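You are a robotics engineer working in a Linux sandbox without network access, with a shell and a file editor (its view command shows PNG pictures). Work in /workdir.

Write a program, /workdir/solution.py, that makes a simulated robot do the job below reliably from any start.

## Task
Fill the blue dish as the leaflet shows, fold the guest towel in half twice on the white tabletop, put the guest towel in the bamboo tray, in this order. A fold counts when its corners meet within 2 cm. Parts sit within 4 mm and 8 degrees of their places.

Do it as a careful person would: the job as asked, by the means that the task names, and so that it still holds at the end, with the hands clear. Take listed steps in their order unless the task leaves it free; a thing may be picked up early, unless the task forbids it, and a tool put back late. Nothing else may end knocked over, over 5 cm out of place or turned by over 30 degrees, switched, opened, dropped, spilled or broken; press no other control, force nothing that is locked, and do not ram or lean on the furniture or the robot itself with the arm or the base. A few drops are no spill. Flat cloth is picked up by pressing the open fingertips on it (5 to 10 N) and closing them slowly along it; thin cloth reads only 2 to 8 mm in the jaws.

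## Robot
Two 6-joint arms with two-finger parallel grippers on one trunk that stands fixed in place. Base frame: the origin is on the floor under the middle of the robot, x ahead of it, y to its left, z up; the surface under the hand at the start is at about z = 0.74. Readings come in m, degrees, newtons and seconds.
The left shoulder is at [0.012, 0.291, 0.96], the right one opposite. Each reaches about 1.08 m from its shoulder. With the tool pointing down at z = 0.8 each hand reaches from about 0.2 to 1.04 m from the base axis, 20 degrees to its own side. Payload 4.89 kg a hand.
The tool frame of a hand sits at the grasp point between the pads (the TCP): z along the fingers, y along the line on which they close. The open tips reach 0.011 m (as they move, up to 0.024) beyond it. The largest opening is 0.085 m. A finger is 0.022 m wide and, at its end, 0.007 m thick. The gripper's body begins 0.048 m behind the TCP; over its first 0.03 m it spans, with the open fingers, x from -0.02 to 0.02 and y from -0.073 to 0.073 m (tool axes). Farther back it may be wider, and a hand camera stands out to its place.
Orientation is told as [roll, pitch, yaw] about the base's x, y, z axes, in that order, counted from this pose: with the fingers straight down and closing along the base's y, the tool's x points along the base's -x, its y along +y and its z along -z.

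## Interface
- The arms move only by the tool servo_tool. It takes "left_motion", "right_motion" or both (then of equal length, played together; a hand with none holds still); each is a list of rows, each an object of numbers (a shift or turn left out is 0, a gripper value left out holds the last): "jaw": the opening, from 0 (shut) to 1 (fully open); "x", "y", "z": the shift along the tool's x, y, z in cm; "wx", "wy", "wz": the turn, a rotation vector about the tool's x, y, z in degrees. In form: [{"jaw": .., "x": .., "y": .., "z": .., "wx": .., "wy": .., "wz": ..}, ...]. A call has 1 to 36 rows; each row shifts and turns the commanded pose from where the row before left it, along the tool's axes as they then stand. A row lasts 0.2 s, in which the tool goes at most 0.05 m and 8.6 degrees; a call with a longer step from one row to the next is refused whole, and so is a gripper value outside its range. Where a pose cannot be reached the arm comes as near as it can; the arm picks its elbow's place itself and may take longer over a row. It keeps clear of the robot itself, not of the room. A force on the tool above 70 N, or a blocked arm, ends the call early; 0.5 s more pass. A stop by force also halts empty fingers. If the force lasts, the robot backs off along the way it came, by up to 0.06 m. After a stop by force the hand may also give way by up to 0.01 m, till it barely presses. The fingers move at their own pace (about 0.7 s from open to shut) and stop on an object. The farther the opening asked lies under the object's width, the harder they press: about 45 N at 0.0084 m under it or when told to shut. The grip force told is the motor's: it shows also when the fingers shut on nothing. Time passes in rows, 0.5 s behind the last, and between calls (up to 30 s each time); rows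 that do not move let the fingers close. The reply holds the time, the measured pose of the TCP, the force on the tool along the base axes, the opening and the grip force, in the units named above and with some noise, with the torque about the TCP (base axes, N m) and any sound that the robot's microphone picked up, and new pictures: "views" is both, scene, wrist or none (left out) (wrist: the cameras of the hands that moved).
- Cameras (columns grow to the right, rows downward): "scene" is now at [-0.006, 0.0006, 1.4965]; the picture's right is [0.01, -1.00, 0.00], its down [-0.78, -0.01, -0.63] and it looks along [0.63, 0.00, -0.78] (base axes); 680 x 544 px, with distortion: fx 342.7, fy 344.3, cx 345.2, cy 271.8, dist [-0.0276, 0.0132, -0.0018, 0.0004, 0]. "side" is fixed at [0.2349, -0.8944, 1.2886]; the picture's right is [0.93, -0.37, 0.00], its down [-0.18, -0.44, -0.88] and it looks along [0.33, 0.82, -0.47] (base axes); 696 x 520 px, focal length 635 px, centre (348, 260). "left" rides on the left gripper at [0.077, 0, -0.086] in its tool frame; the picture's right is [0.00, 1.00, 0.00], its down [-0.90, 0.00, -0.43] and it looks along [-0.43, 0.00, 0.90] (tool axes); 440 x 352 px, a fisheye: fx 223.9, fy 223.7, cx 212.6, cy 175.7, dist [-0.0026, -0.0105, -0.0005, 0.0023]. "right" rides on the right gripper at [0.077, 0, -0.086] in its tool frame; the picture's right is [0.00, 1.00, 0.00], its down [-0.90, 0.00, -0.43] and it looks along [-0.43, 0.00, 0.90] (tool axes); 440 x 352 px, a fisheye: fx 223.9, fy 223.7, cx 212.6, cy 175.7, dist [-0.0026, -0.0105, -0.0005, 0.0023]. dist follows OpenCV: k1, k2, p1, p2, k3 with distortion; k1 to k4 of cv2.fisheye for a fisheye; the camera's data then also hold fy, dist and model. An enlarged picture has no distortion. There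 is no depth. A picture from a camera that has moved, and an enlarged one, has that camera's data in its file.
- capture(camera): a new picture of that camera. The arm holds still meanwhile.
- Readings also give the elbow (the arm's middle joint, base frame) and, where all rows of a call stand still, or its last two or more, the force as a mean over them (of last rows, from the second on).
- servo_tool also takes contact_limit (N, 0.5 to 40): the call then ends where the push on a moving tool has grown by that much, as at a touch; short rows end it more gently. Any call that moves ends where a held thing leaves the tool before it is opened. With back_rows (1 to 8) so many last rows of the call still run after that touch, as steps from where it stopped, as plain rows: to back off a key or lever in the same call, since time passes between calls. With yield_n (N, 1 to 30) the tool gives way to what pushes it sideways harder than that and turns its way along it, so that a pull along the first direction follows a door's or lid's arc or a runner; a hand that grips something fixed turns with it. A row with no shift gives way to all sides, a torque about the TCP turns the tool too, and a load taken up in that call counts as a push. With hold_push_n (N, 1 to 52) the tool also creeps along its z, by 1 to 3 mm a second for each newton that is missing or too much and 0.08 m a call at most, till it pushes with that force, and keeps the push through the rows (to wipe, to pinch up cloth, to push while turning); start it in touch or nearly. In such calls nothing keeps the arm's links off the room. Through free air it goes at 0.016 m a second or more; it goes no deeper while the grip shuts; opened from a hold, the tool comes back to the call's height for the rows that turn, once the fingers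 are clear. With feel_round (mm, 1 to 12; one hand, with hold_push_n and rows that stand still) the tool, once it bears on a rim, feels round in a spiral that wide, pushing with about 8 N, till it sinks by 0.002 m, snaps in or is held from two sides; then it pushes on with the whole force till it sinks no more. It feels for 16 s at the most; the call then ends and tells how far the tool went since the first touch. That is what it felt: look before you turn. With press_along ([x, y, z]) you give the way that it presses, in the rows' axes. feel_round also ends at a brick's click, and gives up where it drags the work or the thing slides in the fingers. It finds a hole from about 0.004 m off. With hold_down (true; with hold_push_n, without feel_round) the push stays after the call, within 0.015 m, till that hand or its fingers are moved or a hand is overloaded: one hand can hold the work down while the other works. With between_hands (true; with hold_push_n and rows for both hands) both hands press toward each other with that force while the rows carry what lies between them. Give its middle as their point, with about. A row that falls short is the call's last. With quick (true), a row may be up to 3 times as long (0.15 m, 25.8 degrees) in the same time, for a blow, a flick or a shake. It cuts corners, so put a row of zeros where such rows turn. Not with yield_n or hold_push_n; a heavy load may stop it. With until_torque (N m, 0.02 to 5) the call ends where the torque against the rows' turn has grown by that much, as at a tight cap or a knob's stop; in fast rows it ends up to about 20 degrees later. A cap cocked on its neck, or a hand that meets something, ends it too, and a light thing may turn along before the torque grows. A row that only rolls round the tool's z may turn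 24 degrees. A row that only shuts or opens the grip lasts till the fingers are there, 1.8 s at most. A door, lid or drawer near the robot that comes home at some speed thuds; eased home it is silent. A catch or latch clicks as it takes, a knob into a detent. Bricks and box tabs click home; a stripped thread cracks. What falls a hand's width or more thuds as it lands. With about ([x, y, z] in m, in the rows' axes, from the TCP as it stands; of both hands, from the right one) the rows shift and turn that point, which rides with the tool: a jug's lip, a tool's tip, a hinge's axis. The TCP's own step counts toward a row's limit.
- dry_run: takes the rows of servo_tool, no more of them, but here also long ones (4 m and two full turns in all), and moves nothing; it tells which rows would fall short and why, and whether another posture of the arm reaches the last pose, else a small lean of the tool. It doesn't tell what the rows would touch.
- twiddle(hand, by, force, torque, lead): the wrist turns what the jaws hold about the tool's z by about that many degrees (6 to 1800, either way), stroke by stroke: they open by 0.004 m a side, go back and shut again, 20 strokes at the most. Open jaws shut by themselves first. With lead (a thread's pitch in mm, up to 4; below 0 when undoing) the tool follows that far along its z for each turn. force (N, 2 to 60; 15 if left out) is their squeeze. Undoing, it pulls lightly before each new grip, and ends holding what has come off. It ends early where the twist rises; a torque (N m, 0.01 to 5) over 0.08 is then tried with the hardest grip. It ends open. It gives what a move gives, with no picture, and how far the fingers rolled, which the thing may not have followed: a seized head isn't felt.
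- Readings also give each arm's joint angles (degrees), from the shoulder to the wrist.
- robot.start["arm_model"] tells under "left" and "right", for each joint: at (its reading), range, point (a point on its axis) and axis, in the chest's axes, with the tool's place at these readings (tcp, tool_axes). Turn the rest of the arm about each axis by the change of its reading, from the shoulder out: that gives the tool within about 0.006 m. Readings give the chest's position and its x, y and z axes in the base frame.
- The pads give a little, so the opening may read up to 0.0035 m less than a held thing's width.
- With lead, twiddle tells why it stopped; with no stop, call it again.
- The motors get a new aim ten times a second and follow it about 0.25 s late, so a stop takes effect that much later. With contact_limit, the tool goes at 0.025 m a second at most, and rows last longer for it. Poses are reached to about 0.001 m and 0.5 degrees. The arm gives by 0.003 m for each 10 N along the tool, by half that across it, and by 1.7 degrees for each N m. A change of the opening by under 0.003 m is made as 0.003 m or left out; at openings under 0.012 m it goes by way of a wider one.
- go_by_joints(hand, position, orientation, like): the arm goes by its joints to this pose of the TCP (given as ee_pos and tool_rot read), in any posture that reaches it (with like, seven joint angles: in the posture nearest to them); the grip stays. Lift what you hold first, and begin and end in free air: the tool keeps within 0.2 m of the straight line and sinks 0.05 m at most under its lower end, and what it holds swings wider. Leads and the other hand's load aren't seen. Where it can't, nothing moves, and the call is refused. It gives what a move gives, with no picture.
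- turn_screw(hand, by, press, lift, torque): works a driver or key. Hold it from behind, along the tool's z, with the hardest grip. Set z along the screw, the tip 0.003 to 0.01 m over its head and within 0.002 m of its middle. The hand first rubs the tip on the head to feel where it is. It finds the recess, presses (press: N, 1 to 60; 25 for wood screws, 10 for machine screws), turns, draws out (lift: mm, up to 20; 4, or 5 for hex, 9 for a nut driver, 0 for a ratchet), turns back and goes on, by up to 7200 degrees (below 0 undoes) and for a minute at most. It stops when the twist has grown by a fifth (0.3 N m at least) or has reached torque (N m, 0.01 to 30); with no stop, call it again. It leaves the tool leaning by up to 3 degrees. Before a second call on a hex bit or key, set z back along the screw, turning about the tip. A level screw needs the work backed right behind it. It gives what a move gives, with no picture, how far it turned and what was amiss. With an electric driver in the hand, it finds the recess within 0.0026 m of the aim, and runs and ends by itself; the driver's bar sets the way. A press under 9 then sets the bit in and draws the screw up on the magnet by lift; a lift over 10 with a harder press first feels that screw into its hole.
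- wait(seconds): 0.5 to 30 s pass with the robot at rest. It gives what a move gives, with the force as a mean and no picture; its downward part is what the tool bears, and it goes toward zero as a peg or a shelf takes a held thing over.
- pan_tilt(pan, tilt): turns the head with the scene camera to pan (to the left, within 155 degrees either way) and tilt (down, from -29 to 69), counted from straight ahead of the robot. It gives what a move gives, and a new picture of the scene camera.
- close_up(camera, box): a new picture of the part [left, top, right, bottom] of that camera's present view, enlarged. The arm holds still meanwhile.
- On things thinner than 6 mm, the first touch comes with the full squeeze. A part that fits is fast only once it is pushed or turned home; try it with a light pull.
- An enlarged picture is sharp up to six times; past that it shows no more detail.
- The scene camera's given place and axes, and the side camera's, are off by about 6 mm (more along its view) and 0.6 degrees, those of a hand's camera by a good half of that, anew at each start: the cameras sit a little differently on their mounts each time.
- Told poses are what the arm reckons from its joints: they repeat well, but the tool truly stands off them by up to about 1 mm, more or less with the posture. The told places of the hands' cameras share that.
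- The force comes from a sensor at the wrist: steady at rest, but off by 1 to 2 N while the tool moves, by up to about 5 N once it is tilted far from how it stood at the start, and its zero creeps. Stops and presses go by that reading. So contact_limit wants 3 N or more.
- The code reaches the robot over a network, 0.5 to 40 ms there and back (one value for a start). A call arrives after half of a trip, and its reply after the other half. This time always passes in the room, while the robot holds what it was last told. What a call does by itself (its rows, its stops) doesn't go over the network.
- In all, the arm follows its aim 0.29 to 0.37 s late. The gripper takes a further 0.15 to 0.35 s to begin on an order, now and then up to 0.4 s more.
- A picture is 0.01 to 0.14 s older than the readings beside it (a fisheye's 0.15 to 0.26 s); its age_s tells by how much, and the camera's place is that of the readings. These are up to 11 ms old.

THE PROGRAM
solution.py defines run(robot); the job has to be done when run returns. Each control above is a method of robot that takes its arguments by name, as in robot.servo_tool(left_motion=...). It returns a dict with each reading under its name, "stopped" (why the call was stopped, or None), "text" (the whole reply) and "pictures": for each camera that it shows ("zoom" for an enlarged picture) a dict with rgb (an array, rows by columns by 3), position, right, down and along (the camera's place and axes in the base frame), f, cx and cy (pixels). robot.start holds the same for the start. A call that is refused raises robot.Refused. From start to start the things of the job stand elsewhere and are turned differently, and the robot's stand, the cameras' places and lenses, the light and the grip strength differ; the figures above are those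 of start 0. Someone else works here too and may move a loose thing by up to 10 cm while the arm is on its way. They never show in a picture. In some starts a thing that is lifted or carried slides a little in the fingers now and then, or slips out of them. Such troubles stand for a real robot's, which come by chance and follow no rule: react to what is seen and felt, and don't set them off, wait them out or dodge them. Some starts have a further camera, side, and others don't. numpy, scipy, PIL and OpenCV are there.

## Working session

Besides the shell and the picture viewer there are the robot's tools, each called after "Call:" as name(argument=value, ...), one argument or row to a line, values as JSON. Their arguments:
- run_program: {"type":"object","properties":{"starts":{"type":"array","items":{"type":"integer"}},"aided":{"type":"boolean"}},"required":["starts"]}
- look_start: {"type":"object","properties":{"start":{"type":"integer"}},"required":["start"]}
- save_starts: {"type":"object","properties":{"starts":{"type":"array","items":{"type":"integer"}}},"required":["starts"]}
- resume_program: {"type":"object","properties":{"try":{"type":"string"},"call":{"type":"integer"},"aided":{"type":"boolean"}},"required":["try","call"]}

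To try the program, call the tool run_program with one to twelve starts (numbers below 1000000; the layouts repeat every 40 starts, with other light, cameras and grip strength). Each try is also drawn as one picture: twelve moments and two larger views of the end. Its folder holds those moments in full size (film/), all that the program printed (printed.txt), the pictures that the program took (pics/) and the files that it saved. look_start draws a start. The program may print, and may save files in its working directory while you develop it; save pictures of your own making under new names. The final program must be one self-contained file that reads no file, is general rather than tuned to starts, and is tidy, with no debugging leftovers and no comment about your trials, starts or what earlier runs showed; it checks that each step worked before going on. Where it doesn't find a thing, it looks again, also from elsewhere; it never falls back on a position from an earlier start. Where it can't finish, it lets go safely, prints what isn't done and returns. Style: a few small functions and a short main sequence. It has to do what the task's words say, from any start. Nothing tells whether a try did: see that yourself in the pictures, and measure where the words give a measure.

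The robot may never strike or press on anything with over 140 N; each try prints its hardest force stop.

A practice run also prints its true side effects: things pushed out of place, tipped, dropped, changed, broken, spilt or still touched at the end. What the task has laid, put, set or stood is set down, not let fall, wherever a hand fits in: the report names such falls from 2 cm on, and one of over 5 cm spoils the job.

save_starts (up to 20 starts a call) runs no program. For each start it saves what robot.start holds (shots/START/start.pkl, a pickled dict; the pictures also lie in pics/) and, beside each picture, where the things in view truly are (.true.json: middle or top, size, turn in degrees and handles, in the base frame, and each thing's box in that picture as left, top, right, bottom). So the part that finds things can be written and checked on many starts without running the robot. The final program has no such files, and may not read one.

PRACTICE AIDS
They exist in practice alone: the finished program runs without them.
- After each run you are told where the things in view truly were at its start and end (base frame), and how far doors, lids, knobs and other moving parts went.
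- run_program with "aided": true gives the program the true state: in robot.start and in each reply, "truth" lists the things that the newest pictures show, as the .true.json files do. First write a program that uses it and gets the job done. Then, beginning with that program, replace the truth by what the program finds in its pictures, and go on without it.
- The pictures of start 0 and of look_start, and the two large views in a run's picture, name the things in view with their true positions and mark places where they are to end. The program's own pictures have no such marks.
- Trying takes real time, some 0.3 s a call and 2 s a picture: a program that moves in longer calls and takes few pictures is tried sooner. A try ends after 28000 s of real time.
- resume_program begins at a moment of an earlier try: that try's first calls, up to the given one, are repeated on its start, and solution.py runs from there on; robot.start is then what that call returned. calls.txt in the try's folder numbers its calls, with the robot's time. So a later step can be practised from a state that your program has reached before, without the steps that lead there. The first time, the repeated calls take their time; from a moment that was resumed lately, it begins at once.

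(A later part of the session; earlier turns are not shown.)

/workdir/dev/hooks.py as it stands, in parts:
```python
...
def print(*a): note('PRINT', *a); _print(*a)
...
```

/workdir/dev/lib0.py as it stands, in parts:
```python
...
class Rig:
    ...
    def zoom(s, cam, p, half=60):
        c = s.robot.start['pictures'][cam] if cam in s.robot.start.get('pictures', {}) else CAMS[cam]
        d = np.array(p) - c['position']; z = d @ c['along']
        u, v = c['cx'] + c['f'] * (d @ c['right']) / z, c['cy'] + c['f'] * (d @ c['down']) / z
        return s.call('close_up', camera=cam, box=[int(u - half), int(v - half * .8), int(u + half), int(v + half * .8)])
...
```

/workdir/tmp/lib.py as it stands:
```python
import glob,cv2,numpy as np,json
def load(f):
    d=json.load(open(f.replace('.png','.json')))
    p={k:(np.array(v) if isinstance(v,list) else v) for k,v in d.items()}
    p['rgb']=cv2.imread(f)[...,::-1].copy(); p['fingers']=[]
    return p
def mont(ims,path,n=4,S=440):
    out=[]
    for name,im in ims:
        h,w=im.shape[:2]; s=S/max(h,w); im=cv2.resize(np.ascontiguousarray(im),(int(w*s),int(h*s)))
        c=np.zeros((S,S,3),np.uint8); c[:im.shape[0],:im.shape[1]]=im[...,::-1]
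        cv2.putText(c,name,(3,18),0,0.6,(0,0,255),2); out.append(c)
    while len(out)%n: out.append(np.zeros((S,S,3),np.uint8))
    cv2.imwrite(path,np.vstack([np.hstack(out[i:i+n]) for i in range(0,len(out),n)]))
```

View /workdir/tmp/m0.png

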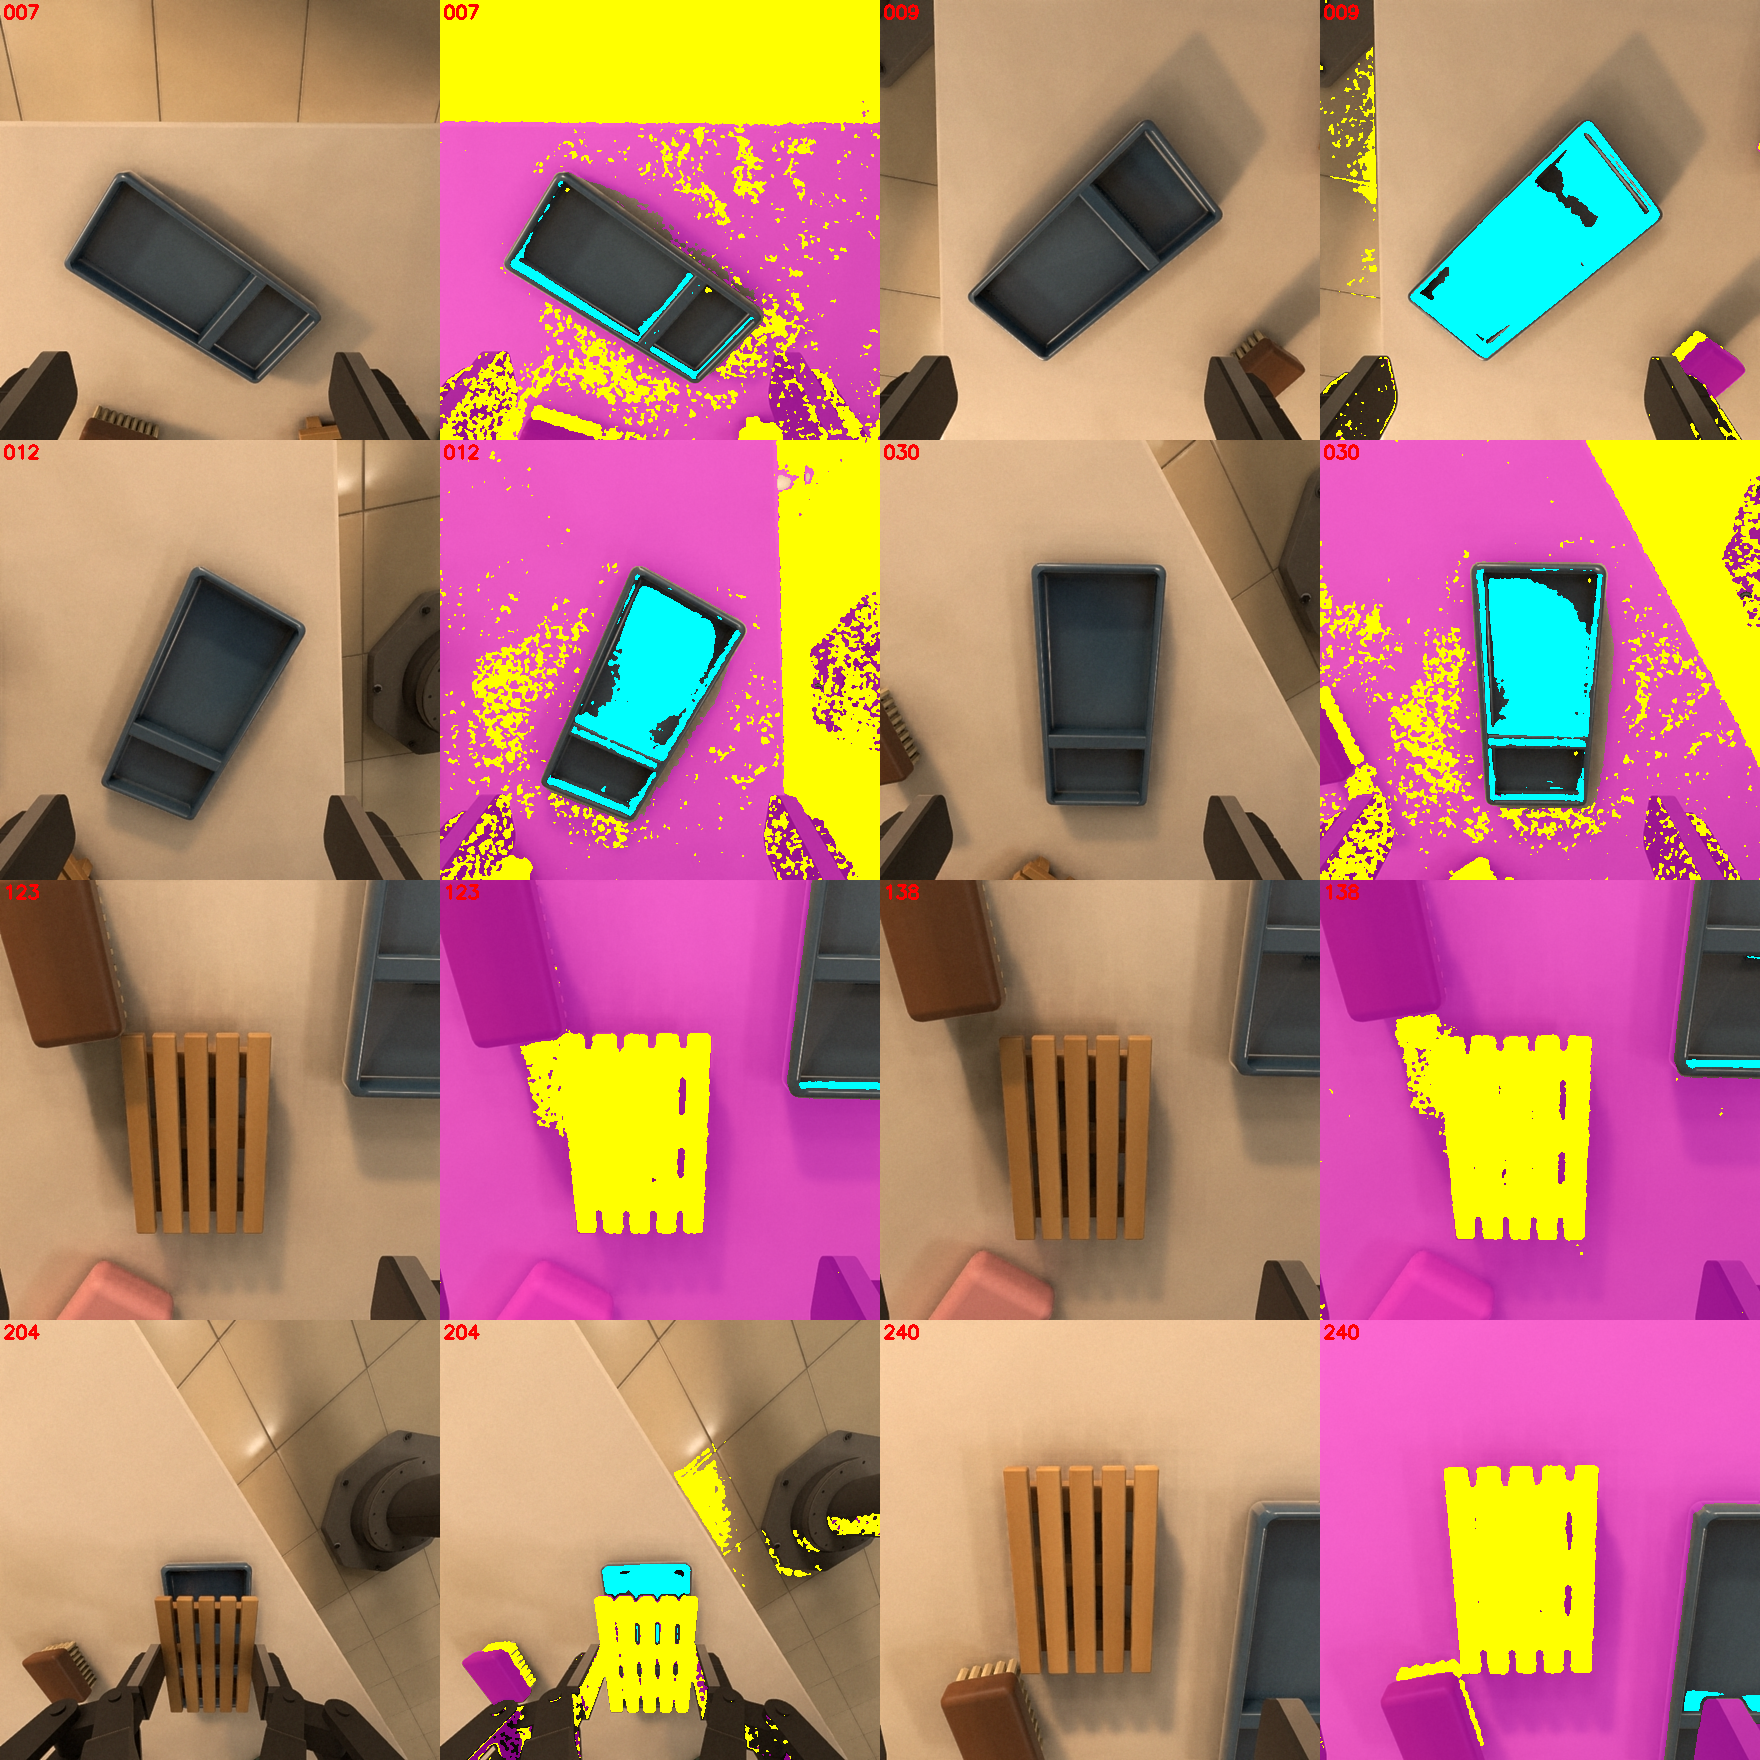

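```bash
cd /workdir && ls shots | tr '\n' ' '; ls shots/$(ls shots | head -1) shots/$(ls shots | head -1)/pics; ls runs | wc -l; ls runs | tr '\n' ' '; df -h /workdir | tail -1; nproc
```

```text
0 1 10 11 12 13 14 15 16 17 18 19 2 3 4 5 6 7 8 9 shots/0:
pics
start.pkl

shots/0/pics:
000_left.json
000_left.png
000_left.true.json
000_right.json
000_right.png
000_right.true.json
000_scene.json
000_scene.png
000_scene.true.json
000_side.json
000_side.png
000_side.true.json
200
002_start0 003_start0 004_start0 004_start2 004_start7 005_start0 005_start11 005_start19 005_start2 005_start7 006_start0 006_start11 006_start2 006_start3 006_start4 006_start7 007_start1 007_start12 007_start13 007_start17 007_start18 007_start4 007_start5 007_start7 008_start12 008_start13 008_start17 008_start4 008_start5 008_start7 009_start0 009_start12 009_start16 009_start5 009_start7 009_start9 010_start0 010_start1 010_start16 010_start2 010_start5 010_start9 011_start0 011_start2 011_start5 011_start6 011_start7 011_start8 012_start0 013_start0 013_start2 013_start5 013_start6 013_start7 013_start8 014_start0 014_start1 014_start2 014_start3 014_start4 014_start5 014_start6 014_start7 014_start8 015_start0 015_start1 015_start10 015_start11 015_start2 015_start3 015_start4 015_start5 015_start6 015_start7 015_start8 015_start9 016_start10 016_start11 016_start12 016_start13 016_start14 016_start15 016_start16 016_start17 016_start18 016_start19 016_start8 016_start9 017_start0 017_start1 017_start10 017_start13 017_start14 017_start15 017_start17 017_start2 017_start3 017_start4 017_start5 017_start8 018_start13 018_start17 018_start41 018_start45 018_start49 018_start51 018_start52 018_start56 018_start58 018_start59 018_start6 018_start7 019_start13 020_start80 020_start81 020_start82 020_start83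 020_start84 020_start86 020_start87 020_start88 020_start89 020_start90 020_start94 020_start95 021_start81 021_start82 021_start83 021_start84 021_start87 021_start88 021_start89 021_start90 021_start94 021_start95 022_start83 022_start84 022_start89 022_start90 023_start81 023_start82 023_start85 023_start86 023_start87 023_start88 023_start91 023_start92 023_start93 023_start94 023_start95 023_start96 024_start120 024_start121 024_start122 024_start123 024_start124 024_start125 024_start127 024_start128 024_start129 024_start86 024_start92 024_start95 025_start126 025_start130 025_start131 025_start132 025_start133 025_start134 025_start135 025_start136 025_start137 025_start138 025_start139 025_start93 026_start126 027_start133 028_start126 029_start126 030_start133 031_start20 031_start21 031_start22 031_start23 031_start24 031_start25 031_start26 031_start27 031_start28 031_start29 032_start30 032_start31 032_start32 032_start33 032_start34 032_start35 032_start36 032_start37 032_start38 032_start39 /dev/vda        252G  9.3G   72G  12% /
2
```

Call:
save_starts(
  starts=[100,101,102,103,104,105,106,107,108,109,110,111,112,113,114,115,116,117,118,119],
)

```text
shots/100: start.pkl, pics/000_scene.true.json, pics/000_right.true.json, pics/000_left.true.json, pics/000_side.true.json
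shots/101: start.pkl, pics/000_scene.true.json, pics/000_right.true.json, pics/000_left.true.json, pics/000_side.true.json
shots/102: start.pkl, pics/000_scene.true.json, pics/000_right.true.json, pics/000_left.true.json, pics/000_side.true.json
shots/103: start.pkl, pics/000_scene.true.json, pics/000_right.true.json, pics/000_left.true.json, pics/000_side.true.json
shots/104: start.pkl, pics/000_scene.true.json, pics/000_right.true.json, pics/000_left.true.json, pics/000_side.true.json
shots/105: start.pkl, pics/000_scene.true.json, pics/000_right.true.json, pics/000_left.true.json, pics/000_side.true.json
shots/106: start.pkl, pics/000_scene.true.json, pics/000_right.true.json, pics/000_left.true.json, pics/000_side.true.json
shots/107: start.pkl, pics/000_scene.true.json, pics/000_right.true.json, pics/000_left.true.json, pics/000_side.true.json
shots/108: start.pkl, pics/000_scene.true.json, pics/000_right.true.json, pics/000_left.true.json, pics/000_side.true.json
shots/109: start.pkl, pics/000_scene.true.json, pics/000_right.true.json, pics/000_left.true.json, pics/000_side.true.json
shots/110: start.pkl, pics/000_scene.true.json, pics/000_right.true.json, pics/000_left.true.json, pics/000_side.true.json
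shots/111: start.pkl, pics/000_scene.true.json, pics/000_right.true.json, pics/000_left.true.json, pics/000_side.true.json
shots/112: start.pkl, pics/000_scene.true.json, pics/000_right.true.json, pics/000_left.true.json, pics/000_side.true.json
shots/113: start.pkl, pics/000_scene.true.json, pics/000_right.true.json, pics/000_left.true.json, pics/000_side.true.json
shots/114: start.pkl, pics/000_scene.true.json, pics/000_right.true.json, pics/000_left.true.json, pics/000_side.true.json
shots/115: start.pkl, pics/000_scene.true.json, pics/000_right.true.json, pics/000_left.true.json, pics/000_side.true.json
shots/116: start.pkl, pics/000_scene.true.json, pics/000_right.true.json, pics/000_left.true.json, pics/000_side.true.json
shots/117: start.pkl, pics/000_scene.true.json, pics/000_right.true.json, pics/000_left.true.json, pics/000_side.true.json
shots/118: start.pkl, pics/000_scene.true.json, pics/000_right.true.json, pics/000_left.true.json, pics/000_side.true.json
shots/119: start.pkl, pics/000_scene.true.json, pics/000_right.true.json, pics/000_left.true.json, pics/000_side.true.json
```

Call:
save_starts(
  starts=[140,141,142,143,144,145,146,147,148,149,150,151,152,153,154,155,156,157,158,159],
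)

```text
shots/140: start.pkl, pics/000_scene.true.json, pics/000_right.true.json, pics/000_left.true.json, pics/000_side.true.json
shots/141: start.pkl, pics/000_scene.true.json, pics/000_right.true.json, pics/000_left.true.json, pics/000_side.true.json
shots/142: start.pkl, pics/000_scene.true.json, pics/000_right.true.json, pics/000_left.true.json, pics/000_side.true.json
shots/143: start.pkl, pics/000_scene.true.json, pics/000_right.true.json, pics/000_left.true.json, pics/000_side.true.json
shots/144: start.pkl, pics/000_scene.true.json, pics/000_right.true.json, pics/000_left.true.json, pics/000_side.true.json
shots/145: start.pkl, pics/000_scene.true.json, pics/000_right.true.json, pics/000_left.true.json, pics/000_side.true.json
shots/146: start.pkl, pics/000_scene.true.json, pics/000_right.true.json, pics/000_left.true.json, pics/000_side.true.json
shots/147: start.pkl, pics/000_scene.true.json, pics/000_right.true.json, pics/000_left.true.json, pics/000_side.true.json
shots/148: start.pkl, pics/000_scene.true.json, pics/000_right.true.json, pics/000_left.true.json, pics/000_side.true.json
shots/149: start.pkl, pics/000_scene.true.json, pics/000_right.true.json, pics/000_left.true.json, pics/000_side.true.json
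shots/150: start.pkl, pics/000_scene.true.json, pics/000_right.true.json, pics/000_left.true.json, pics/000_side.true.json
shots/151: start.pkl, pics/000_scene.true.json, pics/000_right.true.json, pics/000_left.true.json, pics/000_side.true.json
shots/152: start.pkl, pics/000_scene.true.json, pics/000_right.true.json, pics/000_left.true.json, pics/000_side.true.json
shots/153: start.pkl, pics/000_scene.true.json, pics/000_right.true.json, pics/000_left.true.json, pics/000_side.true.json
shots/154: start.pkl, pics/000_scene.true.json, pics/000_right.true.json, pics/000_left.true.json, pics/000_side.true.json
shots/155: start.pkl, pics/000_scene.true.json, pics/000_right.true.json, pics/000_left.true.json, pics/000_side.true.json
shots/156: start.pkl, pics/000_scene.true.json, pics/000_right.true.json, pics/000_left.true.json, pics/000_side.true.json
shots/157: start.pkl, pics/000_scene.true.json, pics/000_right.true.json, pics/000_left.true.json, pics/000_side.true.json
shots/158: start.pkl, pics/000_scene.true.json, pics/000_right.true.json, pics/000_left.true.json, pics/000_side.true.json
shots/159: start.pkl, pics/000_scene.true.json, pics/000_right.true.json, pics/000_left.true.json, pics/000_side.true.json
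```

Call:
save_starts(
  starts=[160,161,162,163,164,165,166,167,168,169,170,171,172,173,174,175,176,177,178,179],
)

```text
shots/160: start.pkl, pics/000_scene.true.json, pics/000_right.true.json, pics/000_left.true.json, pics/000_side.true.json
shots/161: start.pkl, pics/000_scene.true.json, pics/000_right.true.json, pics/000_left.true.json, pics/000_side.true.json
shots/162: start.pkl, pics/000_scene.true.json, pics/000_right.true.json, pics/000_left.true.json, pics/000_side.true.json
shots/163: start.pkl, pics/000_scene.true.json, pics/000_right.true.json, pics/000_left.true.json, pics/000_side.true.json
shots/164: start.pkl, pics/000_scene.true.json, pics/000_right.true.json, pics/000_left.true.json, pics/000_side.true.json
shots/165: start.pkl, pics/000_scene.true.json, pics/000_right.true.json, pics/000_left.true.json, pics/000_side.true.json
shots/166: start.pkl, pics/000_scene.true.json, pics/000_right.true.json, pics/000_left.true.json, pics/000_side.true.json
shots/167: start.pkl, pics/000_scene.true.json, pics/000_right.true.json, pics/000_left.true.json, pics/000_side.true.json
shots/168: start.pkl, pics/000_scene.true.json, pics/000_right.true.json, pics/000_left.true.json, pics/000_side.true.json
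shots/169: start.pkl, pics/000_scene.true.json, pics/000_right.true.json, pics/000_left.true.json, pics/000_side.true.json
shots/170: start.pkl, pics/000_scene.true.json, pics/000_right.true.json, pics/000_left.true.json, pics/000_side.true.json
shots/171: start.pkl, pics/000_scene.true.json, pics/000_right.true.json, pics/000_left.true.json, pics/000_side.true.json
shots/172: start.pkl, pics/000_scene.true.json, pics/000_right.true.json, pics/000_left.true.json, pics/000_side.true.json
shots/173: start.pkl, pics/000_scene.true.json, pics/000_right.true.json, pics/000_left.true.json, pics/000_side.true.json
shots/174: start.pkl, pics/000_scene.true.json, pics/000_right.true.json, pics/000_left.true.json, pics/000_side.true.json
shots/175: start.pkl, pics/000_scene.true.json, pics/000_right.true.json, pics/000_left.true.json, pics/000_side.true.json
shots/176: start.pkl, pics/000_scene.true.json, pics/000_right.true.json, pics/000_left.true.json, pics/000_side.true.json
shots/177: start.pkl, pics/000_scene.true.json, pics/000_right.true.json, pics/000_left.true.json, pics/000_side.true.json
shots/178: start.pkl, pics/000_scene.true.json, pics/000_right.true.json, pics/000_left.true.json, pics/000_side.true.json
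shots/179: start.pkl, pics/000_scene.true.json, pics/000_right.true.json, pics/000_left.true.json, pics/000_side.true.json
```

Call:
save_starts(
  starts=[180,181,182,183,184,185,186,187,188,189,190,191,192,193,194,195,196,197,198,199],
)

```text
shots/180: start.pkl, pics/000_scene.true.json, pics/000_right.true.json, pics/000_left.true.json, pics/000_side.true.json
shots/181: start.pkl, pics/000_scene.true.json, pics/000_right.true.json, pics/000_left.true.json, pics/000_side.true.json
shots/182: start.pkl, pics/000_scene.true.json, pics/000_right.true.json, pics/000_left.true.json, pics/000_side.true.json
shots/183: start.pkl, pics/000_scene.true.json, pics/000_right.true.json, pics/000_left.true.json, pics/000_side.true.json
shots/184: start.pkl, pics/000_scene.true.json, pics/000_right.true.json, pics/000_left.true.json, pics/000_side.true.json
shots/185: start.pkl, pics/000_scene.true.json, pics/000_right.true.json, pics/000_left.true.json, pics/000_side.true.json
shots/186: start.pkl, pics/000_scene.true.json, pics/000_right.true.json, pics/000_left.true.json, pics/000_side.true.json
shots/187: start.pkl, pics/000_scene.true.json, pics/000_right.true.json, pics/000_left.true.json, pics/000_side.true.json
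shots/188: start.pkl, pics/000_scene.true.json, pics/000_right.true.json, pics/000_left.true.json, pics/000_side.true.json
shots/189: start.pkl, pics/000_scene.true.json, pics/000_right.true.json, pics/000_left.true.json, pics/000_side.true.json
shots/190: start.pkl, pics/000_scene.true.json, pics/000_right.true.json, pics/000_left.true.json, pics/000_side.true.json
shots/191: start.pkl, pics/000_scene.true.json, pics/000_right.true.json, pics/000_left.true.json, pics/000_side.true.json
shots/192: start.pkl, pics/000_scene.true.json, pics/000_right.true.json, pics/000_left.true.json, pics/000_side.true.json
shots/193: start.pkl, pics/000_scene.true.json, pics/000_right.true.json, pics/000_left.true.json, pics/000_side.true.json
shots/194: start.pkl, pics/000_scene.true.json, pics/000_right.true.json, pics/000_left.true.json, pics/000_side.true.json
shots/195: start.pkl, pics/000_scene.true.json, pics/000_right.true.json, pics/000_left.true.json, pics/000_side.true.json
shots/196: start.pkl, pics/000_scene.true.json, pics/000_right.true.json, pics/000_left.true.json, pics/000_side.true.json
shots/197: start.pkl, pics/000_scene.true.json, pics/000_right.true.json, pics/000_left.true.json, pics/000_side.true.json
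shots/198: start.pkl, pics/000_scene.true.json, pics/000_right.true.json, pics/000_left.true.json, pics/000_side.true.json
shots/199: start.pkl, pics/000_scene.true.json, pics/000_right.true.json, pics/000_left.true.json, pics/000_side.true.json
```

Call:
save_starts(
  starts=[200,201,202,203,204,205,206,207,208,209,210,211,212,213,214,215,216,217,218,219],
)

```text
shots/200: start.pkl, pics/000_scene.true.json, pics/000_right.true.json, pics/000_left.true.json, pics/000_side.true.json
shots/201: start.pkl, pics/000_scene.true.json, pics/000_right.true.json, pics/000_left.true.json, pics/000_side.true.json
shots/202: start.pkl, pics/000_scene.true.json, pics/000_right.true.json, pics/000_left.true.json, pics/000_side.true.json
shots/203: start.pkl, pics/000_scene.true.json, pics/000_right.true.json, pics/000_left.true.json, pics/000_side.true.json
shots/204: start.pkl, pics/000_scene.true.json, pics/000_right.true.json, pics/000_left.true.json, pics/000_side.true.json
shots/205: start.pkl, pics/000_scene.true.json, pics/000_right.true.json, pics/000_left.true.json, pics/000_side.true.json
shots/206: start.pkl, pics/000_scene.true.json, pics/000_right.true.json, pics/000_left.true.json, pics/000_side.true.json
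shots/207: start.pkl, pics/000_scene.true.json, pics/000_right.true.json, pics/000_left.true.json, pics/000_side.true.json
shots/208: start.pkl, pics/000_scene.true.json, pics/000_right.true.json, pics/000_left.true.json, pics/000_side.true.json
shots/209: start.pkl, pics/000_scene.true.json, pics/000_right.true.json, pics/000_left.true.json, pics/000_side.true.json
shots/210: start.pkl, pics/000_scene.true.json, pics/000_right.true.json, pics/000_left.true.json, pics/000_side.true.json
shots/211: start.pkl, pics/000_scene.true.json, pics/000_right.true.json, pics/000_left.true.json, pics/000_side.true.json
shots/212: start.pkl, pics/000_scene.true.json, pics/000_right.true.json, pics/000_left.true.json, pics/000_side.true.json
shots/213: start.pkl, pics/000_scene.true.json, pics/000_right.true.json, pics/000_left.true.json, pics/000_side.true.json
shots/214: start.pkl, pics/000_scene.true.json, pics/000_right.true.json, pics/000_left.true.json, pics/000_side.true.json
shots/215: start.pkl, pics/000_scene.true.json, pics/000_right.true.json, pics/000_left.true.json, pics/000_side.true.json
shots/216: start.pkl, pics/000_scene.true.json, pics/000_right.true.json, pics/000_left.true.json, pics/000_side.true.json
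shots/217: start.pkl, pics/000_scene.true.json, pics/000_right.true.json, pics/000_left.true.json, pics/000_side.true.json
shots/218: start.pkl, pics/000_scene.true.json, pics/000_right.true.json, pics/000_left.true.json, pics/000_side.true.json
shots/219: start.pkl, pics/000_scene.true.json, pics/000_right.true.json, pics/000_left.true.json, pics/000_side.true.json
```

Call:
save_starts(
  starts=[220,221,222,223,224,225,226,227,228,229,230,231,232,233,234,235,236,237,238,239],
)

```text
shots/220: start.pkl, pics/000_scene.true.json, pics/000_right.true.json, pics/000_left.true.json, pics/000_side.true.json
shots/221: start.pkl, pics/000_scene.true.json, pics/000_right.true.json, pics/000_left.true.json, pics/000_side.true.json
shots/222: start.pkl, pics/000_scene.true.json, pics/000_right.true.json, pics/000_left.true.json, pics/000_side.true.json
shots/223: start.pkl, pics/000_scene.true.json, pics/000_right.true.json, pics/000_left.true.json, pics/000_side.true.json
shots/224: start.pkl, pics/000_scene.true.json, pics/000_right.true.json, pics/000_left.true.json, pics/000_side.true.json
shots/225: start.pkl, pics/000_scene.true.json, pics/000_right.true.json, pics/000_left.true.json, pics/000_side.true.json
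shots/226: start.pkl, pics/000_scene.true.json, pics/000_right.true.json, pics/000_left.true.json, pics/000_side.true.json
shots/227: start.pkl, pics/000_scene.true.json, pics/000_right.true.json, pics/000_left.true.json, pics/000_side.true.json
shots/228: start.pkl, pics/000_scene.true.json, pics/000_right.true.json, pics/000_left.true.json, pics/000_side.true.json
shots/229: start.pkl, pics/000_scene.true.json, pics/000_right.true.json, pics/000_left.true.json, pics/000_side.true.json
shots/230: start.pkl, pics/000_scene.true.json, pics/000_right.true.json, pics/000_left.true.json, pics/000_side.true.json
shots/231: start.pkl, pics/000_scene.true.json, pics/000_right.true.json, pics/000_left.true.json, pics/000_side.true.json
shots/232: start.pkl, pics/000_scene.true.json, pics/000_right.true.json, pics/000_left.true.json, pics/000_side.true.json
shots/233: start.pkl, pics/000_scene.true.json, pics/000_right.true.json, pics/000_left.true.json, pics/000_side.true.json
shots/234: start.pkl, pics/000_scene.true.json, pics/000_right.true.json, pics/000_left.true.json, pics/000_side.true.json
shots/235: start.pkl, pics/000_scene.true.json, pics/000_right.true.json, pics/000_left.true.json, pics/000_side.true.json
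shots/236: start.pkl, pics/000_scene.true.json, pics/000_right.true.json, pics/000_left.true.json, pics/000_side.true.json
shots/237: start.pkl, pics/000_scene.true.json, pics/000_right.true.json, pics/000_left.true.json, pics/000_side.true.json
shots/238: start.pkl, pics/000_scene.true.json, pics/000_right.true.json, pics/000_left.true.json, pics/000_side.true.json
shots/239: start.pkl, pics/000_scene.true.json, pics/000_right.true.json, pics/000_left.true.json, pics/000_side.true.json
```

Call:
save_starts(
  starts=[240,241,242,243,244,245,246,247,248,249,250,251,252,253,254,255,256,257,258,259],
)

```text
shots/240: start.pkl, pics/000_scene.true.json, pics/000_right.true.json, pics/000_left.true.json, pics/000_side.true.json
shots/241: start.pkl, pics/000_scene.true.json, pics/000_right.true.json, pics/000_left.true.json, pics/000_side.true.json
shots/242: start.pkl, pics/000_scene.true.json, pics/000_right.true.json, pics/000_left.true.json, pics/000_side.true.json
shots/243: start.pkl, pics/000_scene.true.json, pics/000_right.true.json, pics/000_left.true.json, pics/000_side.true.json
shots/244: start.pkl, pics/000_scene.true.json, pics/000_right.true.json, pics/000_left.true.json, pics/000_side.true.json
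shots/245: start.pkl, pics/000_scene.true.json, pics/000_right.true.json, pics/000_left.true.json, pics/000_side.true.json
shots/246: start.pkl, pics/000_scene.true.json, pics/000_right.true.json, pics/000_left.true.json, pics/000_side.true.json
shots/247: start.pkl, pics/000_scene.true.json, pics/000_right.true.json, pics/000_left.true.json, pics/000_side.true.json
shots/248: start.pkl, pics/000_scene.true.json, pics/000_right.true.json, pics/000_left.true.json, pics/000_side.true.json
shots/249: start.pkl, pics/000_scene.true.json, pics/000_right.true.json, pics/000_left.true.json, pics/000_side.true.json
shots/250: start.pkl, pics/000_scene.true.json, pics/000_right.true.json, pics/000_left.true.json, pics/000_side.true.json
shots/251: start.pkl, pics/000_scene.true.json, pics/000_right.true.json, pics/000_left.true.json, pics/000_side.true.json
shots/252: start.pkl, pics/000_scene.true.json, pics/000_right.true.json, pics/000_left.true.json, pics/000_side.true.json
shots/253: start.pkl, pics/000_scene.true.json, pics/000_right.true.json, pics/000_left.true.json, pics/000_side.true.json
shots/254: start.pkl, pics/000_scene.true.json, pics/000_right.true.json, pics/000_left.true.json, pics/000_side.true.json
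shots/255: start.pkl, pics/000_scene.true.json, pics/000_right.true.json, pics/000_left.true.json, pics/000_side.true.json
shots/256: start.pkl, pics/000_scene.true.json, pics/000_right.true.json, pics/000_left.true.json, pics/000_side.true.json
shots/257: start.pkl, pics/000_scene.true.json, pics/000_right.true.json, pics/000_left.true.json, pics/000_side.true.json
shots/258: start.pkl, pics/000_scene.true.json, pics/000_right.true.json, pics/000_left.true.json, pics/000_side.true.json
shots/259: start.pkl, pics/000_scene.true.json, pics/000_right.true.json, pics/000_left.true.json, pics/000_side.true.json
```

Call:
save_starts(
  starts=[260,261,262,263,264,265,266,267,268,269,270,271,272,273,274,275,276,277,278,279],
)

```text
shots/260: start.pkl, pics/000_scene.true.json, pics/000_right.true.json, pics/000_left.true.json, pics/000_side.true.json
shots/261: start.pkl, pics/000_scene.true.json, pics/000_right.true.json, pics/000_left.true.json, pics/000_side.true.json
shots/262: start.pkl, pics/000_scene.true.json, pics/000_right.true.json, pics/000_left.true.json, pics/000_side.true.json
shots/263: start.pkl, pics/000_scene.true.json, pics/000_right.true.json, pics/000_left.true.json, pics/000_side.true.json
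shots/264: start.pkl, pics/000_scene.true.json, pics/000_right.true.json, pics/000_left.true.json, pics/000_side.true.json
shots/265: start.pkl, pics/000_scene.true.json, pics/000_right.true.json, pics/000_left.true.json, pics/000_side.true.json
shots/266: start.pkl, pics/000_scene.true.json, pics/000_right.true.json, pics/000_left.true.json, pics/000_side.true.json
shots/267: start.pkl, pics/000_scene.true.json, pics/000_right.true.json, pics/000_left.true.json, pics/000_side.true.json
shots/268: start.pkl, pics/000_scene.true.json, pics/000_right.true.json, pics/000_left.true.json, pics/000_side.true.json
shots/269: start.pkl, pics/000_scene.true.json, pics/000_right.true.json, pics/000_left.true.json, pics/000_side.true.json
shots/270: start.pkl, pics/000_scene.true.json, pics/000_right.true.json, pics/000_left.true.json, pics/000_side.true.json
shots/271: start.pkl, pics/000_scene.true.json, pics/000_right.true.json, pics/000_left.true.json, pics/000_side.true.json
shots/272: start.pkl, pics/000_scene.true.json, pics/000_right.true.json, pics/000_left.true.json, pics/000_side.true.json
shots/273: start.pkl, pics/000_scene.true.json, pics/000_right.true.json, pics/000_left.true.json, pics/000_side.true.json
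shots/274: start.pkl, pics/000_scene.true.json, pics/000_right.true.json, pics/000_left.true.json, pics/000_side.true.json
shots/275: start.pkl, pics/000_scene.true.json, pics/000_right.true.json, pics/000_left.true.json, pics/000_side.true.json
shots/276: start.pkl, pics/000_scene.true.json, pics/000_right.true.json, pics/000_left.true.json, pics/000_side.true.json
shots/277: start.pkl, pics/000_scene.true.json, pics/000_right.true.json, pics/000_left.true.json, pics/000_side.true.json
shots/278: start.pkl, pics/000_scene.true.json, pics/000_right.true.json, pics/000_left.true.json, pics/000_side.true.json
shots/279: start.pkl, pics/000_scene.true.json, pics/000_right.true.json, pics/000_left.true.json, pics/000_side.true.json
```

Call:
save_starts(
  starts=[20,21,22,23,24,25,26,27,28,29,30,31,32,33,34,35,36,37,38,39],
)

```text
shots/20: start.pkl, pics/000_scene.true.json, pics/000_right.true.json, pics/000_left.true.json, pics/000_side.true.json
shots/21: start.pkl, pics/000_scene.true.json, pics/000_right.true.json, pics/000_left.true.json, pics/000_side.true.json
shots/22: start.pkl, pics/000_scene.true.json, pics/000_right.true.json, pics/000_left.true.json, pics/000_side.true.json
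shots/23: start.pkl, pics/000_scene.true.json, pics/000_right.true.json, pics/000_left.true.json, pics/000_side.true.json
shots/24: start.pkl, pics/000_scene.true.json, pics/000_right.true.json, pics/000_left.true.json, pics/000_side.true.json
shots/25: start.pkl, pics/000_scene.true.json, pics/000_right.true.json, pics/000_left.true.json, pics/000_side.true.json
shots/26: start.pkl, pics/000_scene.true.json, pics/000_right.true.json, pics/000_left.true.json, pics/000_side.true.json
shots/27: start.pkl, pics/000_scene.true.json, pics/000_right.true.json, pics/000_left.true.json, pics/000_side.true.json
shots/28: start.pkl, pics/000_scene.true.json, pics/000_right.true.json, pics/000_left.true.json, pics/000_side.true.json
shots/29: start.pkl, pics/000_scene.true.json, pics/000_right.true.json, pics/000_left.true.json, pics/000_side.true.json
shots/30: start.pkl, pics/000_scene.true.json, pics/000_right.true.json, pics/000_left.true.json, pics/000_side.true.json
shots/31: start.pkl, pics/000_scene.true.json, pics/000_right.true.json, pics/000_left.true.json, pics/000_side.true.json
shots/32: start.pkl, pics/000_scene.true.json, pics/000_right.true.json, pics/000_left.true.json, pics/000_side.true.json
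shots/33: start.pkl, pics/000_scene.true.json, pics/000_right.true.json, pics/000_left.true.json, pics/000_side.true.json
shots/34: start.pkl, pics/000_scene.true.json, pics/000_right.true.json, pics/000_left.true.json, pics/000_side.true.json
shots/35: start.pkl, pics/000_scene.true.json, pics/000_right.true.json, pics/000_left.true.json, pics/000_side.true.json
shots/36: start.pkl, pics/000_scene.true.json, pics/000_right.true.json, pics/000_left.true.json, pics/000_side.true.json
shots/37: start.pkl, pics/000_scene.true.json, pics/000_right.true.json, pics/000_left.true.json, pics/000_side.true.json
shots/38: start.pkl, pics/000_scene.true.json, pics/000_right.true.json, pics/000_left.true.json, pics/000_side.true.json
shots/39: start.pkl, pics/000_scene.true.json, pics/000_right.true.json, pics/000_left.true.json, pics/000_side.true.json
```

```bash
cd /workdir && cat shots/30/pics/000_right.true.json | head -c 1500; echo; cat shots/30/pics/000_right.json; cat > tmp/cast.py <<'E'
import glob,json,pickle,numpy as np,cv2,os
out={}
for d in sorted(glob.glob('/workdir/shots/*'),key=lambda s:int(s.split('/')[-1])):
    s=int(d.split('/')[-1]); st=pickle.load(open(d+'/start.pkl','rb'))
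    T={}
    for f in glob.glob(d+'/pics/*.true.json'):
        j=json.load(open(f))
        j=j if isinstance(j,list) else j.get('things',j)
        for t in j: T.setdefault(t['name'],t)
    out[s]=(st,T)
    if s==30: print(T.keys(), T['white tabletop'])
E
python3 tmp/cast.py
```

```text
{"time_s": 0.0, "things": [{"name": "guest dish", "centre": [0.611, -0.289, 0.748], "size": [0.143, 0.066, 0.016], "yaw": 53.0, "tilt": 0, "foot_top_z": [0.74, 0.756], "box": [158, 29, 268, 119]}, {"name": "slatted drainer", "centre": [0.743, -0.172, 0.748], "size": [0.085, 0.055, 0.017], "yaw": -81.0, "tilt": 0, "foot_top_z": [0.74, 0.757], "box": [259, 138, 311, 180]}, {"name": "guest soap", "centre": [0.838, -0.215, 0.751], "size": [0.068, 0.044, 0.022], "yaw": 20.0, "tilt": 0, "foot_top_z": [0.74, 0.762], "box": [238, 189, 272, 228]}, {"name": "guest nailbrush", "centre": [0.733, -0.35, 0.754], "size": [0.032, 0.054, 0.028], "yaw": 156.0, "tilt": 0, "foot_top_z": [0.74, 0.768], "box": [155, 137, 194, 171]}, {"name": "guest towel", "centre": [0.757, 0.11, 0.743], "corners": [[0.929, -0.074, 0.743], [0.849, 0.339, 0.743], [0.576, 0.297, 0.743], [0.656, -0.116, 0.743]], "top_z": 0.746, "own_corners": [[0.576, 0.297, 0.743], [0.656, -0.116, 0.743], [0.929, -0.074, 0.743], [0.849, 0.339, 0.743]], "lies_open": 1.0, "box": [306, 58, 458, 240]}, {"name": "white tabletop", "top": [0.87, 0.1, 0.74], "size": [1.29, 0.69], "yaw": -90.0}, {"name": "bamboo tray", "top": [0.73, 0.485, 0.745], "size": [0.218, 0.308], "yaw": -90.0}, {"name": "bamboo tray", "centre": [0.73, 0.485, 0.751], "size": [0.23, 0.32, 0.022], "yaw": -90.0, "tilt": 0, "foot_top_z": [0.74, 0.762], "box": [430, 114, 461, 215]}, {"name": "leaflet", "centre": [1.057, -0.153, 0.873], "size": [0.42, 0.193, 0.265], "yaw": 
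{"position": [0.6144, -0.2992, 1.0836], "right": [0.0007, 1.0, -0.0009], "down": [0.9024, -0.0002, 0.431], "along": [0.431, -0.0011, -0.9024], "f": 223.9, "cx": 212.6, "cy": 175.7, "fy": 223.7, "dist": [-0.0026, -0.0105, -0.0005, 0.0023], "model": "fisheye", "age_s": 0.193}dict_keys(['guest dish', 'slatted drainer', 'guest soap', 'guest nailbrush', 'guest towel', 'white tabletop', 'bamboo tray', 'leaflet']) {'name': 'white tabletop', 'top': [0.87, 0.1, 0.74], 'size': [1.29, 0.69], 'yaw': -90.0}
```

```bash
cd /workdir && cat >> tmp/cast.py <<'E'
def proj(p,P):
    o=P-np.array(p['position']); c=np.stack([o@np.array(p[k]) for k in ('right','down','along')],-1)
    if p.get('model')=='fisheye':
        r=np.hypot(c[:,0],c[:,1]); th=np.arctan2(r,c[:,2]); xy=c[:,:2]*(th/r)[:,None]
    else: xy=c[:,:2]/c[:,2:]
    return xy*p['f']+[p['cx'],p['cy']]
rows=[]
for s,(st,T) in out.items():
    t=T['white tabletop']['top']
    g=np.mgrid[-0.3:0.1:0.01,-0.6:0.6:0.01].reshape(2,-1).T+t[:2]
    keep=np.ones(len(g),bool)
    for n,x in T.items():
        if n in('white tabletop','leaflet'): continue
        c=x.get('centre',x.get('top')); r=0.28 if 'towel' in n else 0.22 if 'tray' in n else 0.09
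        keep&=np.linalg.norm(g-c[:2],axis=1)>r
    P=np.c_[g[keep],np.full(keep.sum(),0.74)]
    row=[s]
    for cam in ('scene','left','right'):
        p=st['pictures'][cam]; px=proj(p,P).round().astype(int); h,w=p['rgb'].shape[:2]
        ok=(px>10).all(1)&(px[:,0]<w-10)&(px[:,1]<(h*0.6 if cam!='scene' else h-10))
        rgb=cv2.GaussianBlur(p['rgb'].astype(np.float32),(0,0),1.2)
        v=rgb[px[ok,1],px[ok,0]]
        if len(v)<20: row+=[np.nan]*4; continue
        k=v[:,1]>=np.median(v[:,1]); L=np.log(v[k]+4)
        nz=(p['rgb'].astype(np.float32)-rgb)[px[ok,1],px[ok,0],1]
        row+=[np.median(L[:,0]-L[:,1]),np.median(L[:,2]-L[:,1]),np.median(v[k].max(1)),1.48*np.median(np.abs(nz))]
    rows.append(row)
R=np.array(rows); np.save('/workdir/tmp/cast.npy',R)
np.set_printoptions(precision=3,suppress=True,linewidth=200)
for i,cam in enumerate(('scene','left','right')):
    X=R[:,1+4*i:5+4*i]; print(cam); print(np.nanpercentile(X,[0,2,10,50,90,98,100],axis=0).T)
    for j,n in enumerate(('r','b','bright','noise')):
        o=[k for k in np.argsort(X[:,j]) if np.isfinite(X[k,j])]; print(n,'low',R[o[:5],0].astype(int),'high',R[o[::-1][:5],0].astype(int))
    print('outside',R[(np.abs(X[:,:2]-[0.04,-0.08])>[0.12,0.16]).any(1),0])
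E
python3 tmp/cast.py
```

```text
dict_keys(['guest dish', 'slatted drainer', 'guest soap', 'guest nailbrush', 'guest towel', 'white tabletop', 'bamboo tray', 'leaflet']) {'name': 'white tabletop', 'top': [0.87, 0.1, 0.74], 'size': [1.29, 0.69], 'yaw': -90.0}
scene
[[ -0.04   -0.033   0.006   0.043   0.076   0.113   0.122]
 [ -0.162  -0.149  -0.117  -0.085  -0.05   -0.032  -0.   ]
 [156.45  173.73  185.48  210.433 236.238 250.076 254.861]
 [  0.474   0.665   0.772   1.255   2.019   2.35    2.827]]
r low [ 25 179 235 209 261] high [113 240 185 150 149]
b low [245 185  30  12 228] high [272 209 252 217 181]
bright low [ 14 209 158 206 254] high [272 177 240 168 190]
noise low [272 167 152 249 252] high [ 33 277 187  12 229]
outside []
left
[[ -0.038  -0.016   0.011   0.044   0.084   0.107   0.14 ]
 [ -0.177  -0.158  -0.131  -0.093  -0.051  -0.026  -0.018]
 [132.281 161.697 178.235 206.691 237.354 246.24  254.523]
 [  0.479   0.537   0.668   1.12    1.906   2.249   2.322]]
r low [  5  29 275   3 201] high [ 28 263 158 270 178]
b low [228 158 213 159 278] high [217  16  10 197   3]
bright low [192 232 214 156 209] high [107 227   7 183 167]
noise low [ 11 273 187  32 171] high [242 159 237 235 161]
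outside []
right
[[ -0.077  -0.017   0.004   0.042   0.08    0.105   0.216]
 [ -0.226  -0.136  -0.111  -0.08   -0.04   -0.015   0.011]
 [168.048 181.33  190.731 215.895 244.004 254.43  254.616]
 [  0.487   0.55    0.602   0.905   1.662   1.99    2.184]]
r low [205  38 267 144   5] high [257  30 221 162  36]
b low [ 30 257 224 162 213] high [205 267 217 116 169]
bright low [188  38 145 158 166] high [118 180 213 260 264]
noise low [159  22 279  16 142] high [238 261 114 257 167]
outside [ 30. 257.]
```

```bash
cd /workdir && cat > tmp/t13.py <<'E'
exec(open('/workdir/tmp/lib.py').read())
def old(logs):
    pale = (np.abs(logs[..., [0, 2]] - logs[..., [1]] - [0.04, -0.08]) < [0.13, 0.17]).all(-1)
    w = logs[pale] if pale.any() else logs.reshape(-1, 3)
    w = w[w[:, 1] >= np.median(w[:, 1])]
    return np.array([np.median(w[:,0]-w[:,1]),np.median(w[:,2]-w[:,1]),np.median(w[:,1])])
def new(logs,q=80):
    px=logs.reshape(-1,3); t=px[:,[0,2]]-px[:,[1]]
    c=np.median(t[px[:,2]>=np.percentile(px[:,2],q)],0)
    w=px[(np.abs(t-c)<[0.13,0.17]).all(-1)]
    w = w[w[:, 1] >= np.median(w[:, 1])]
    return np.array([np.median(w[:,0]-w[:,1]),np.median(w[:,2]-w[:,1]),np.median(w[:,1])])
def simple(logs,q=75):
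    px=logs.reshape(-1,3)
    w=px[px[:,2]>=np.percentile(px[:,2],q)]
    return np.array([np.median(w[:,0]-w[:,1]),np.median(w[:,2]-w[:,1]),np.median(w[:,1])])
res=[];names=[]
for r in ('020','023','024','025','031','032'):
    for f in sorted(glob.glob(f'/workdir/runs/{r}_*/pics/*zoom.png')):
        rgb=cv2.imread(f)[...,::-1]
        logs=np.log(cv2.GaussianBlur(rgb.astype(np.float32),(0,0),1.2)+4)[::3,::3]
        res.append([old(logs),new(logs),simple(logs)]); names.append(f)
R=np.array(res); np.save('/workdir/tmp/w.npy',R); json.dump(names,open('/workdir/tmp/w.json','w'))
ok=np.array(['032_start30' not in n for n in names])
np.set_printoptions(precision=3,suppress=True,linewidth=200)
print(len(R))
for k in (1,2):
    d=np.abs(R[ok,k]-R[ok,0]); print(np.percentile(d,[50,90,99,99.9,100],axis=0).T)
    dd=np.hypot(*d[:,:2].T); N=np.array(names)[ok]
    for i in np.argsort(-dd)[:10]: print(N[i][14:],R[ok][i,0],R[ok][i,k])
print(R[~ok][:,1].T)
E
time python3 tmp/t13.py
```

```text
3774
[[0.    0.    0.003 0.005 0.215]
 [0.    0.    0.007 0.016 0.091]
 [0.    0.002 0.013 0.051 0.083]]
020_start82/pics/197_zoom.png [ 0.076 -0.095  5.307] [ 0.29  -0.004  5.224]
020_start82/pics/195_zoom.png [ 0.069 -0.082  5.421] [ 0.19  -0.008  5.363]
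020_start94/pics/042_zoom.png [ 0.128 -0.146  5.214] [ 0.132 -0.163  5.196]
020_start94/pics/057_zoom.png [ 0.128 -0.147  5.206] [ 0.132 -0.164  5.187]
023_start94/pics/243_zoom.png [ 0.135 -0.172  5.322] [ 0.142 -0.187  5.292]
020_start94/pics/082_zoom.png [ 0.128 -0.148  5.235] [ 0.132 -0.164  5.217]
020_start94/pics/093_zoom.png [ 0.128 -0.148  5.174] [ 0.132 -0.164  5.155]
020_start94/pics/105_zoom.png [ 0.128 -0.148  5.27 ] [ 0.132 -0.164  5.251]
020_start94/pics/070_zoom.png [ 0.129 -0.15   5.16 ] [ 0.133 -0.165  5.139]
023_start94/pics/251_zoom.png [ 0.132 -0.142  5.335] [ 0.136 -0.157  5.323]
[[0.002 0.006 0.014 0.04  0.205]
 [0.004 0.012 0.022 0.032 0.089]
 [0.023 0.057 0.107 0.136 0.144]]
020_start82/pics/197_zoom.png [ 0.076 -0.095  5.307] [ 0.281 -0.007  5.24 ]
020_start82/pics/195_zoom.png [ 0.069 -0.082  5.421] [ 0.198 -0.006  5.356]
023_start85/pics/170_zoom.png [ 0.046 -0.084  5.499] [ 0.001 -0.07   5.554]
023_start85/pics/224_zoom.png [ 0.043 -0.096  5.509] [ 0.002 -0.082  5.552]
020_start82/pics/129_zoom.png [ 0.045 -0.077  5.506] [ 0.004 -0.063  5.55 ]
032_start38/pics/158_zoom.png [-0.049 -0.039  5.222] [-0.031 -0.077  5.277]
023_start96/pics/268_zoom.png [ 0.04  -0.089  5.516] [ 0.001 -0.073  5.554]
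020_start82/pics/134_zoom.png [ 0.053 -0.078  5.491] [ 0.019 -0.064  5.535]
020_start82/pics/159_zoom.png [ 0.053 -0.077  5.489] [ 0.021 -0.064  5.533]
023_start96/pics/005_zoom.png [ 0.066 -0.113  5.314] [ 0.048 -0.085  5.361]
[[ 0.085  0.1    0.199  0.195  0.196  0.195  0.196  0.196  0.195  0.195  0.195  0.195  0.195  0.106  0.195  0.202  0.202  0.195  0.198  0.197  0.195  0.211  0.195  0.195  0.195  0.196  0.2    0.208
   0.195  0.195  0.213  0.21   0.19   0.194  0.211  0.191  0.196  0.211  0.191  0.195  0.21   0.19   0.195  0.211  0.195  0.212  0.195  0.195  0.195  0.195  0.197  0.2    0.196  0.196  0.198  0.197
   0.195]
 [-0.181 -0.193 -0.261 -0.254 -0.253 -0.252 -0.254 -0.254 -0.251 -0.253 -0.252 -0.249 -0.25  -0.199 -0.25  -0.258 -0.26  -0.25  -0.256 -0.254 -0.249 -0.273 -0.249 -0.249 -0.248 -0.251 -0.256 -0.268
  -0.251 -0.25  -0.276 -0.271 -0.243 -0.249 -0.273 -0.244 -0.252 -0.273 -0.244 -0.25  -0.274 -0.243 -0.25  -0.283 -0.251 -0.283 -0.248 -0.248 -0.247 -0.25  -0.256 -0.263 -0.252 -0.249 -0.259 -0.253
  -0.248]
 [ 5.174  5.18   5.17   5.153  5.194  5.179  5.186  5.178  5.211  5.219  5.268  5.167  5.268  5.128  5.219  5.003  5.031  5.188  5.117  5.266  5.203  5.051  5.23   5.176  5.193  5.16   5.19   5.101
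   5.207  5.182  5.084  5.104  5.31   5.278  5.043  5.218  5.14   5.008  5.203  5.254  5.109  5.2    5.201  5.212  5.185  5.233  5.219  5.239  5.251  5.269  5.174  5.123  5.199  5.284  5.241  5.138
   5.265]]
real	0m51.291s
user	0m43.124s
sys	0m1.884s
```

```bash
cd /workdir && cat > tmp/t14.py <<'E'
exec(open('/workdir/tmp/lib.py').read())
names=json.load(open('/workdir/tmp/w.json')); R=np.load('/workdir/tmp/w.npy')
out=[]
for f,r in zip(names,R):
    rgb=cv2.imread(f)[...,::-1]
    px=np.log(cv2.GaussianBlur(rgb.astype(np.float32),(0,0),1.2)+4)[::4,::4].reshape(-1,3); t=px[:,[0,2]]-px[:,[1]]
    ref=r[1 if '032_start30' in f else 0][:2]
    row=[]
    for ch in (2,1):
      for q in (30,50,60,70,80):
        row.append(np.hypot(*(np.median(t[px[:,ch]>=np.percentile(px[:,ch],q)],0)-ref)))
    out.append(row)
D=np.array(out)
np.set_printoptions(precision=3,suppress=True,linewidth=200)
print(np.percentile(D,[50,99,99.9,100],axis=0))
ims=[]
for k in (1,3,4,7,8,9):
    for i in np.argsort(-D[:,k])[:3]: ims.append((f'{k} '+names[i][14:].replace('pics/','')[:-9]+' %.2f'%D[i,k],load(names[i])['rgb']))
mont(ims,'/workdir/tmp/m0.png',6,300)
E
time python3 tmp/t14.py
```

```text
[[0.008 0.002 0.001 0.003 0.007 0.009 0.003 0.001 0.003 0.006]
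 [0.029 0.016 0.013 0.02  0.03  0.031 0.017 0.008 0.018 0.035]
 [0.04  0.026 0.029 0.038 0.049 0.047 0.025 0.022 0.042 0.073]
 [0.227 0.231 0.228 0.225 0.22  0.227 0.227 0.222 0.149 0.127]]
real	0m42.318s
user	0m40.681s
sys	0m1.549s
```

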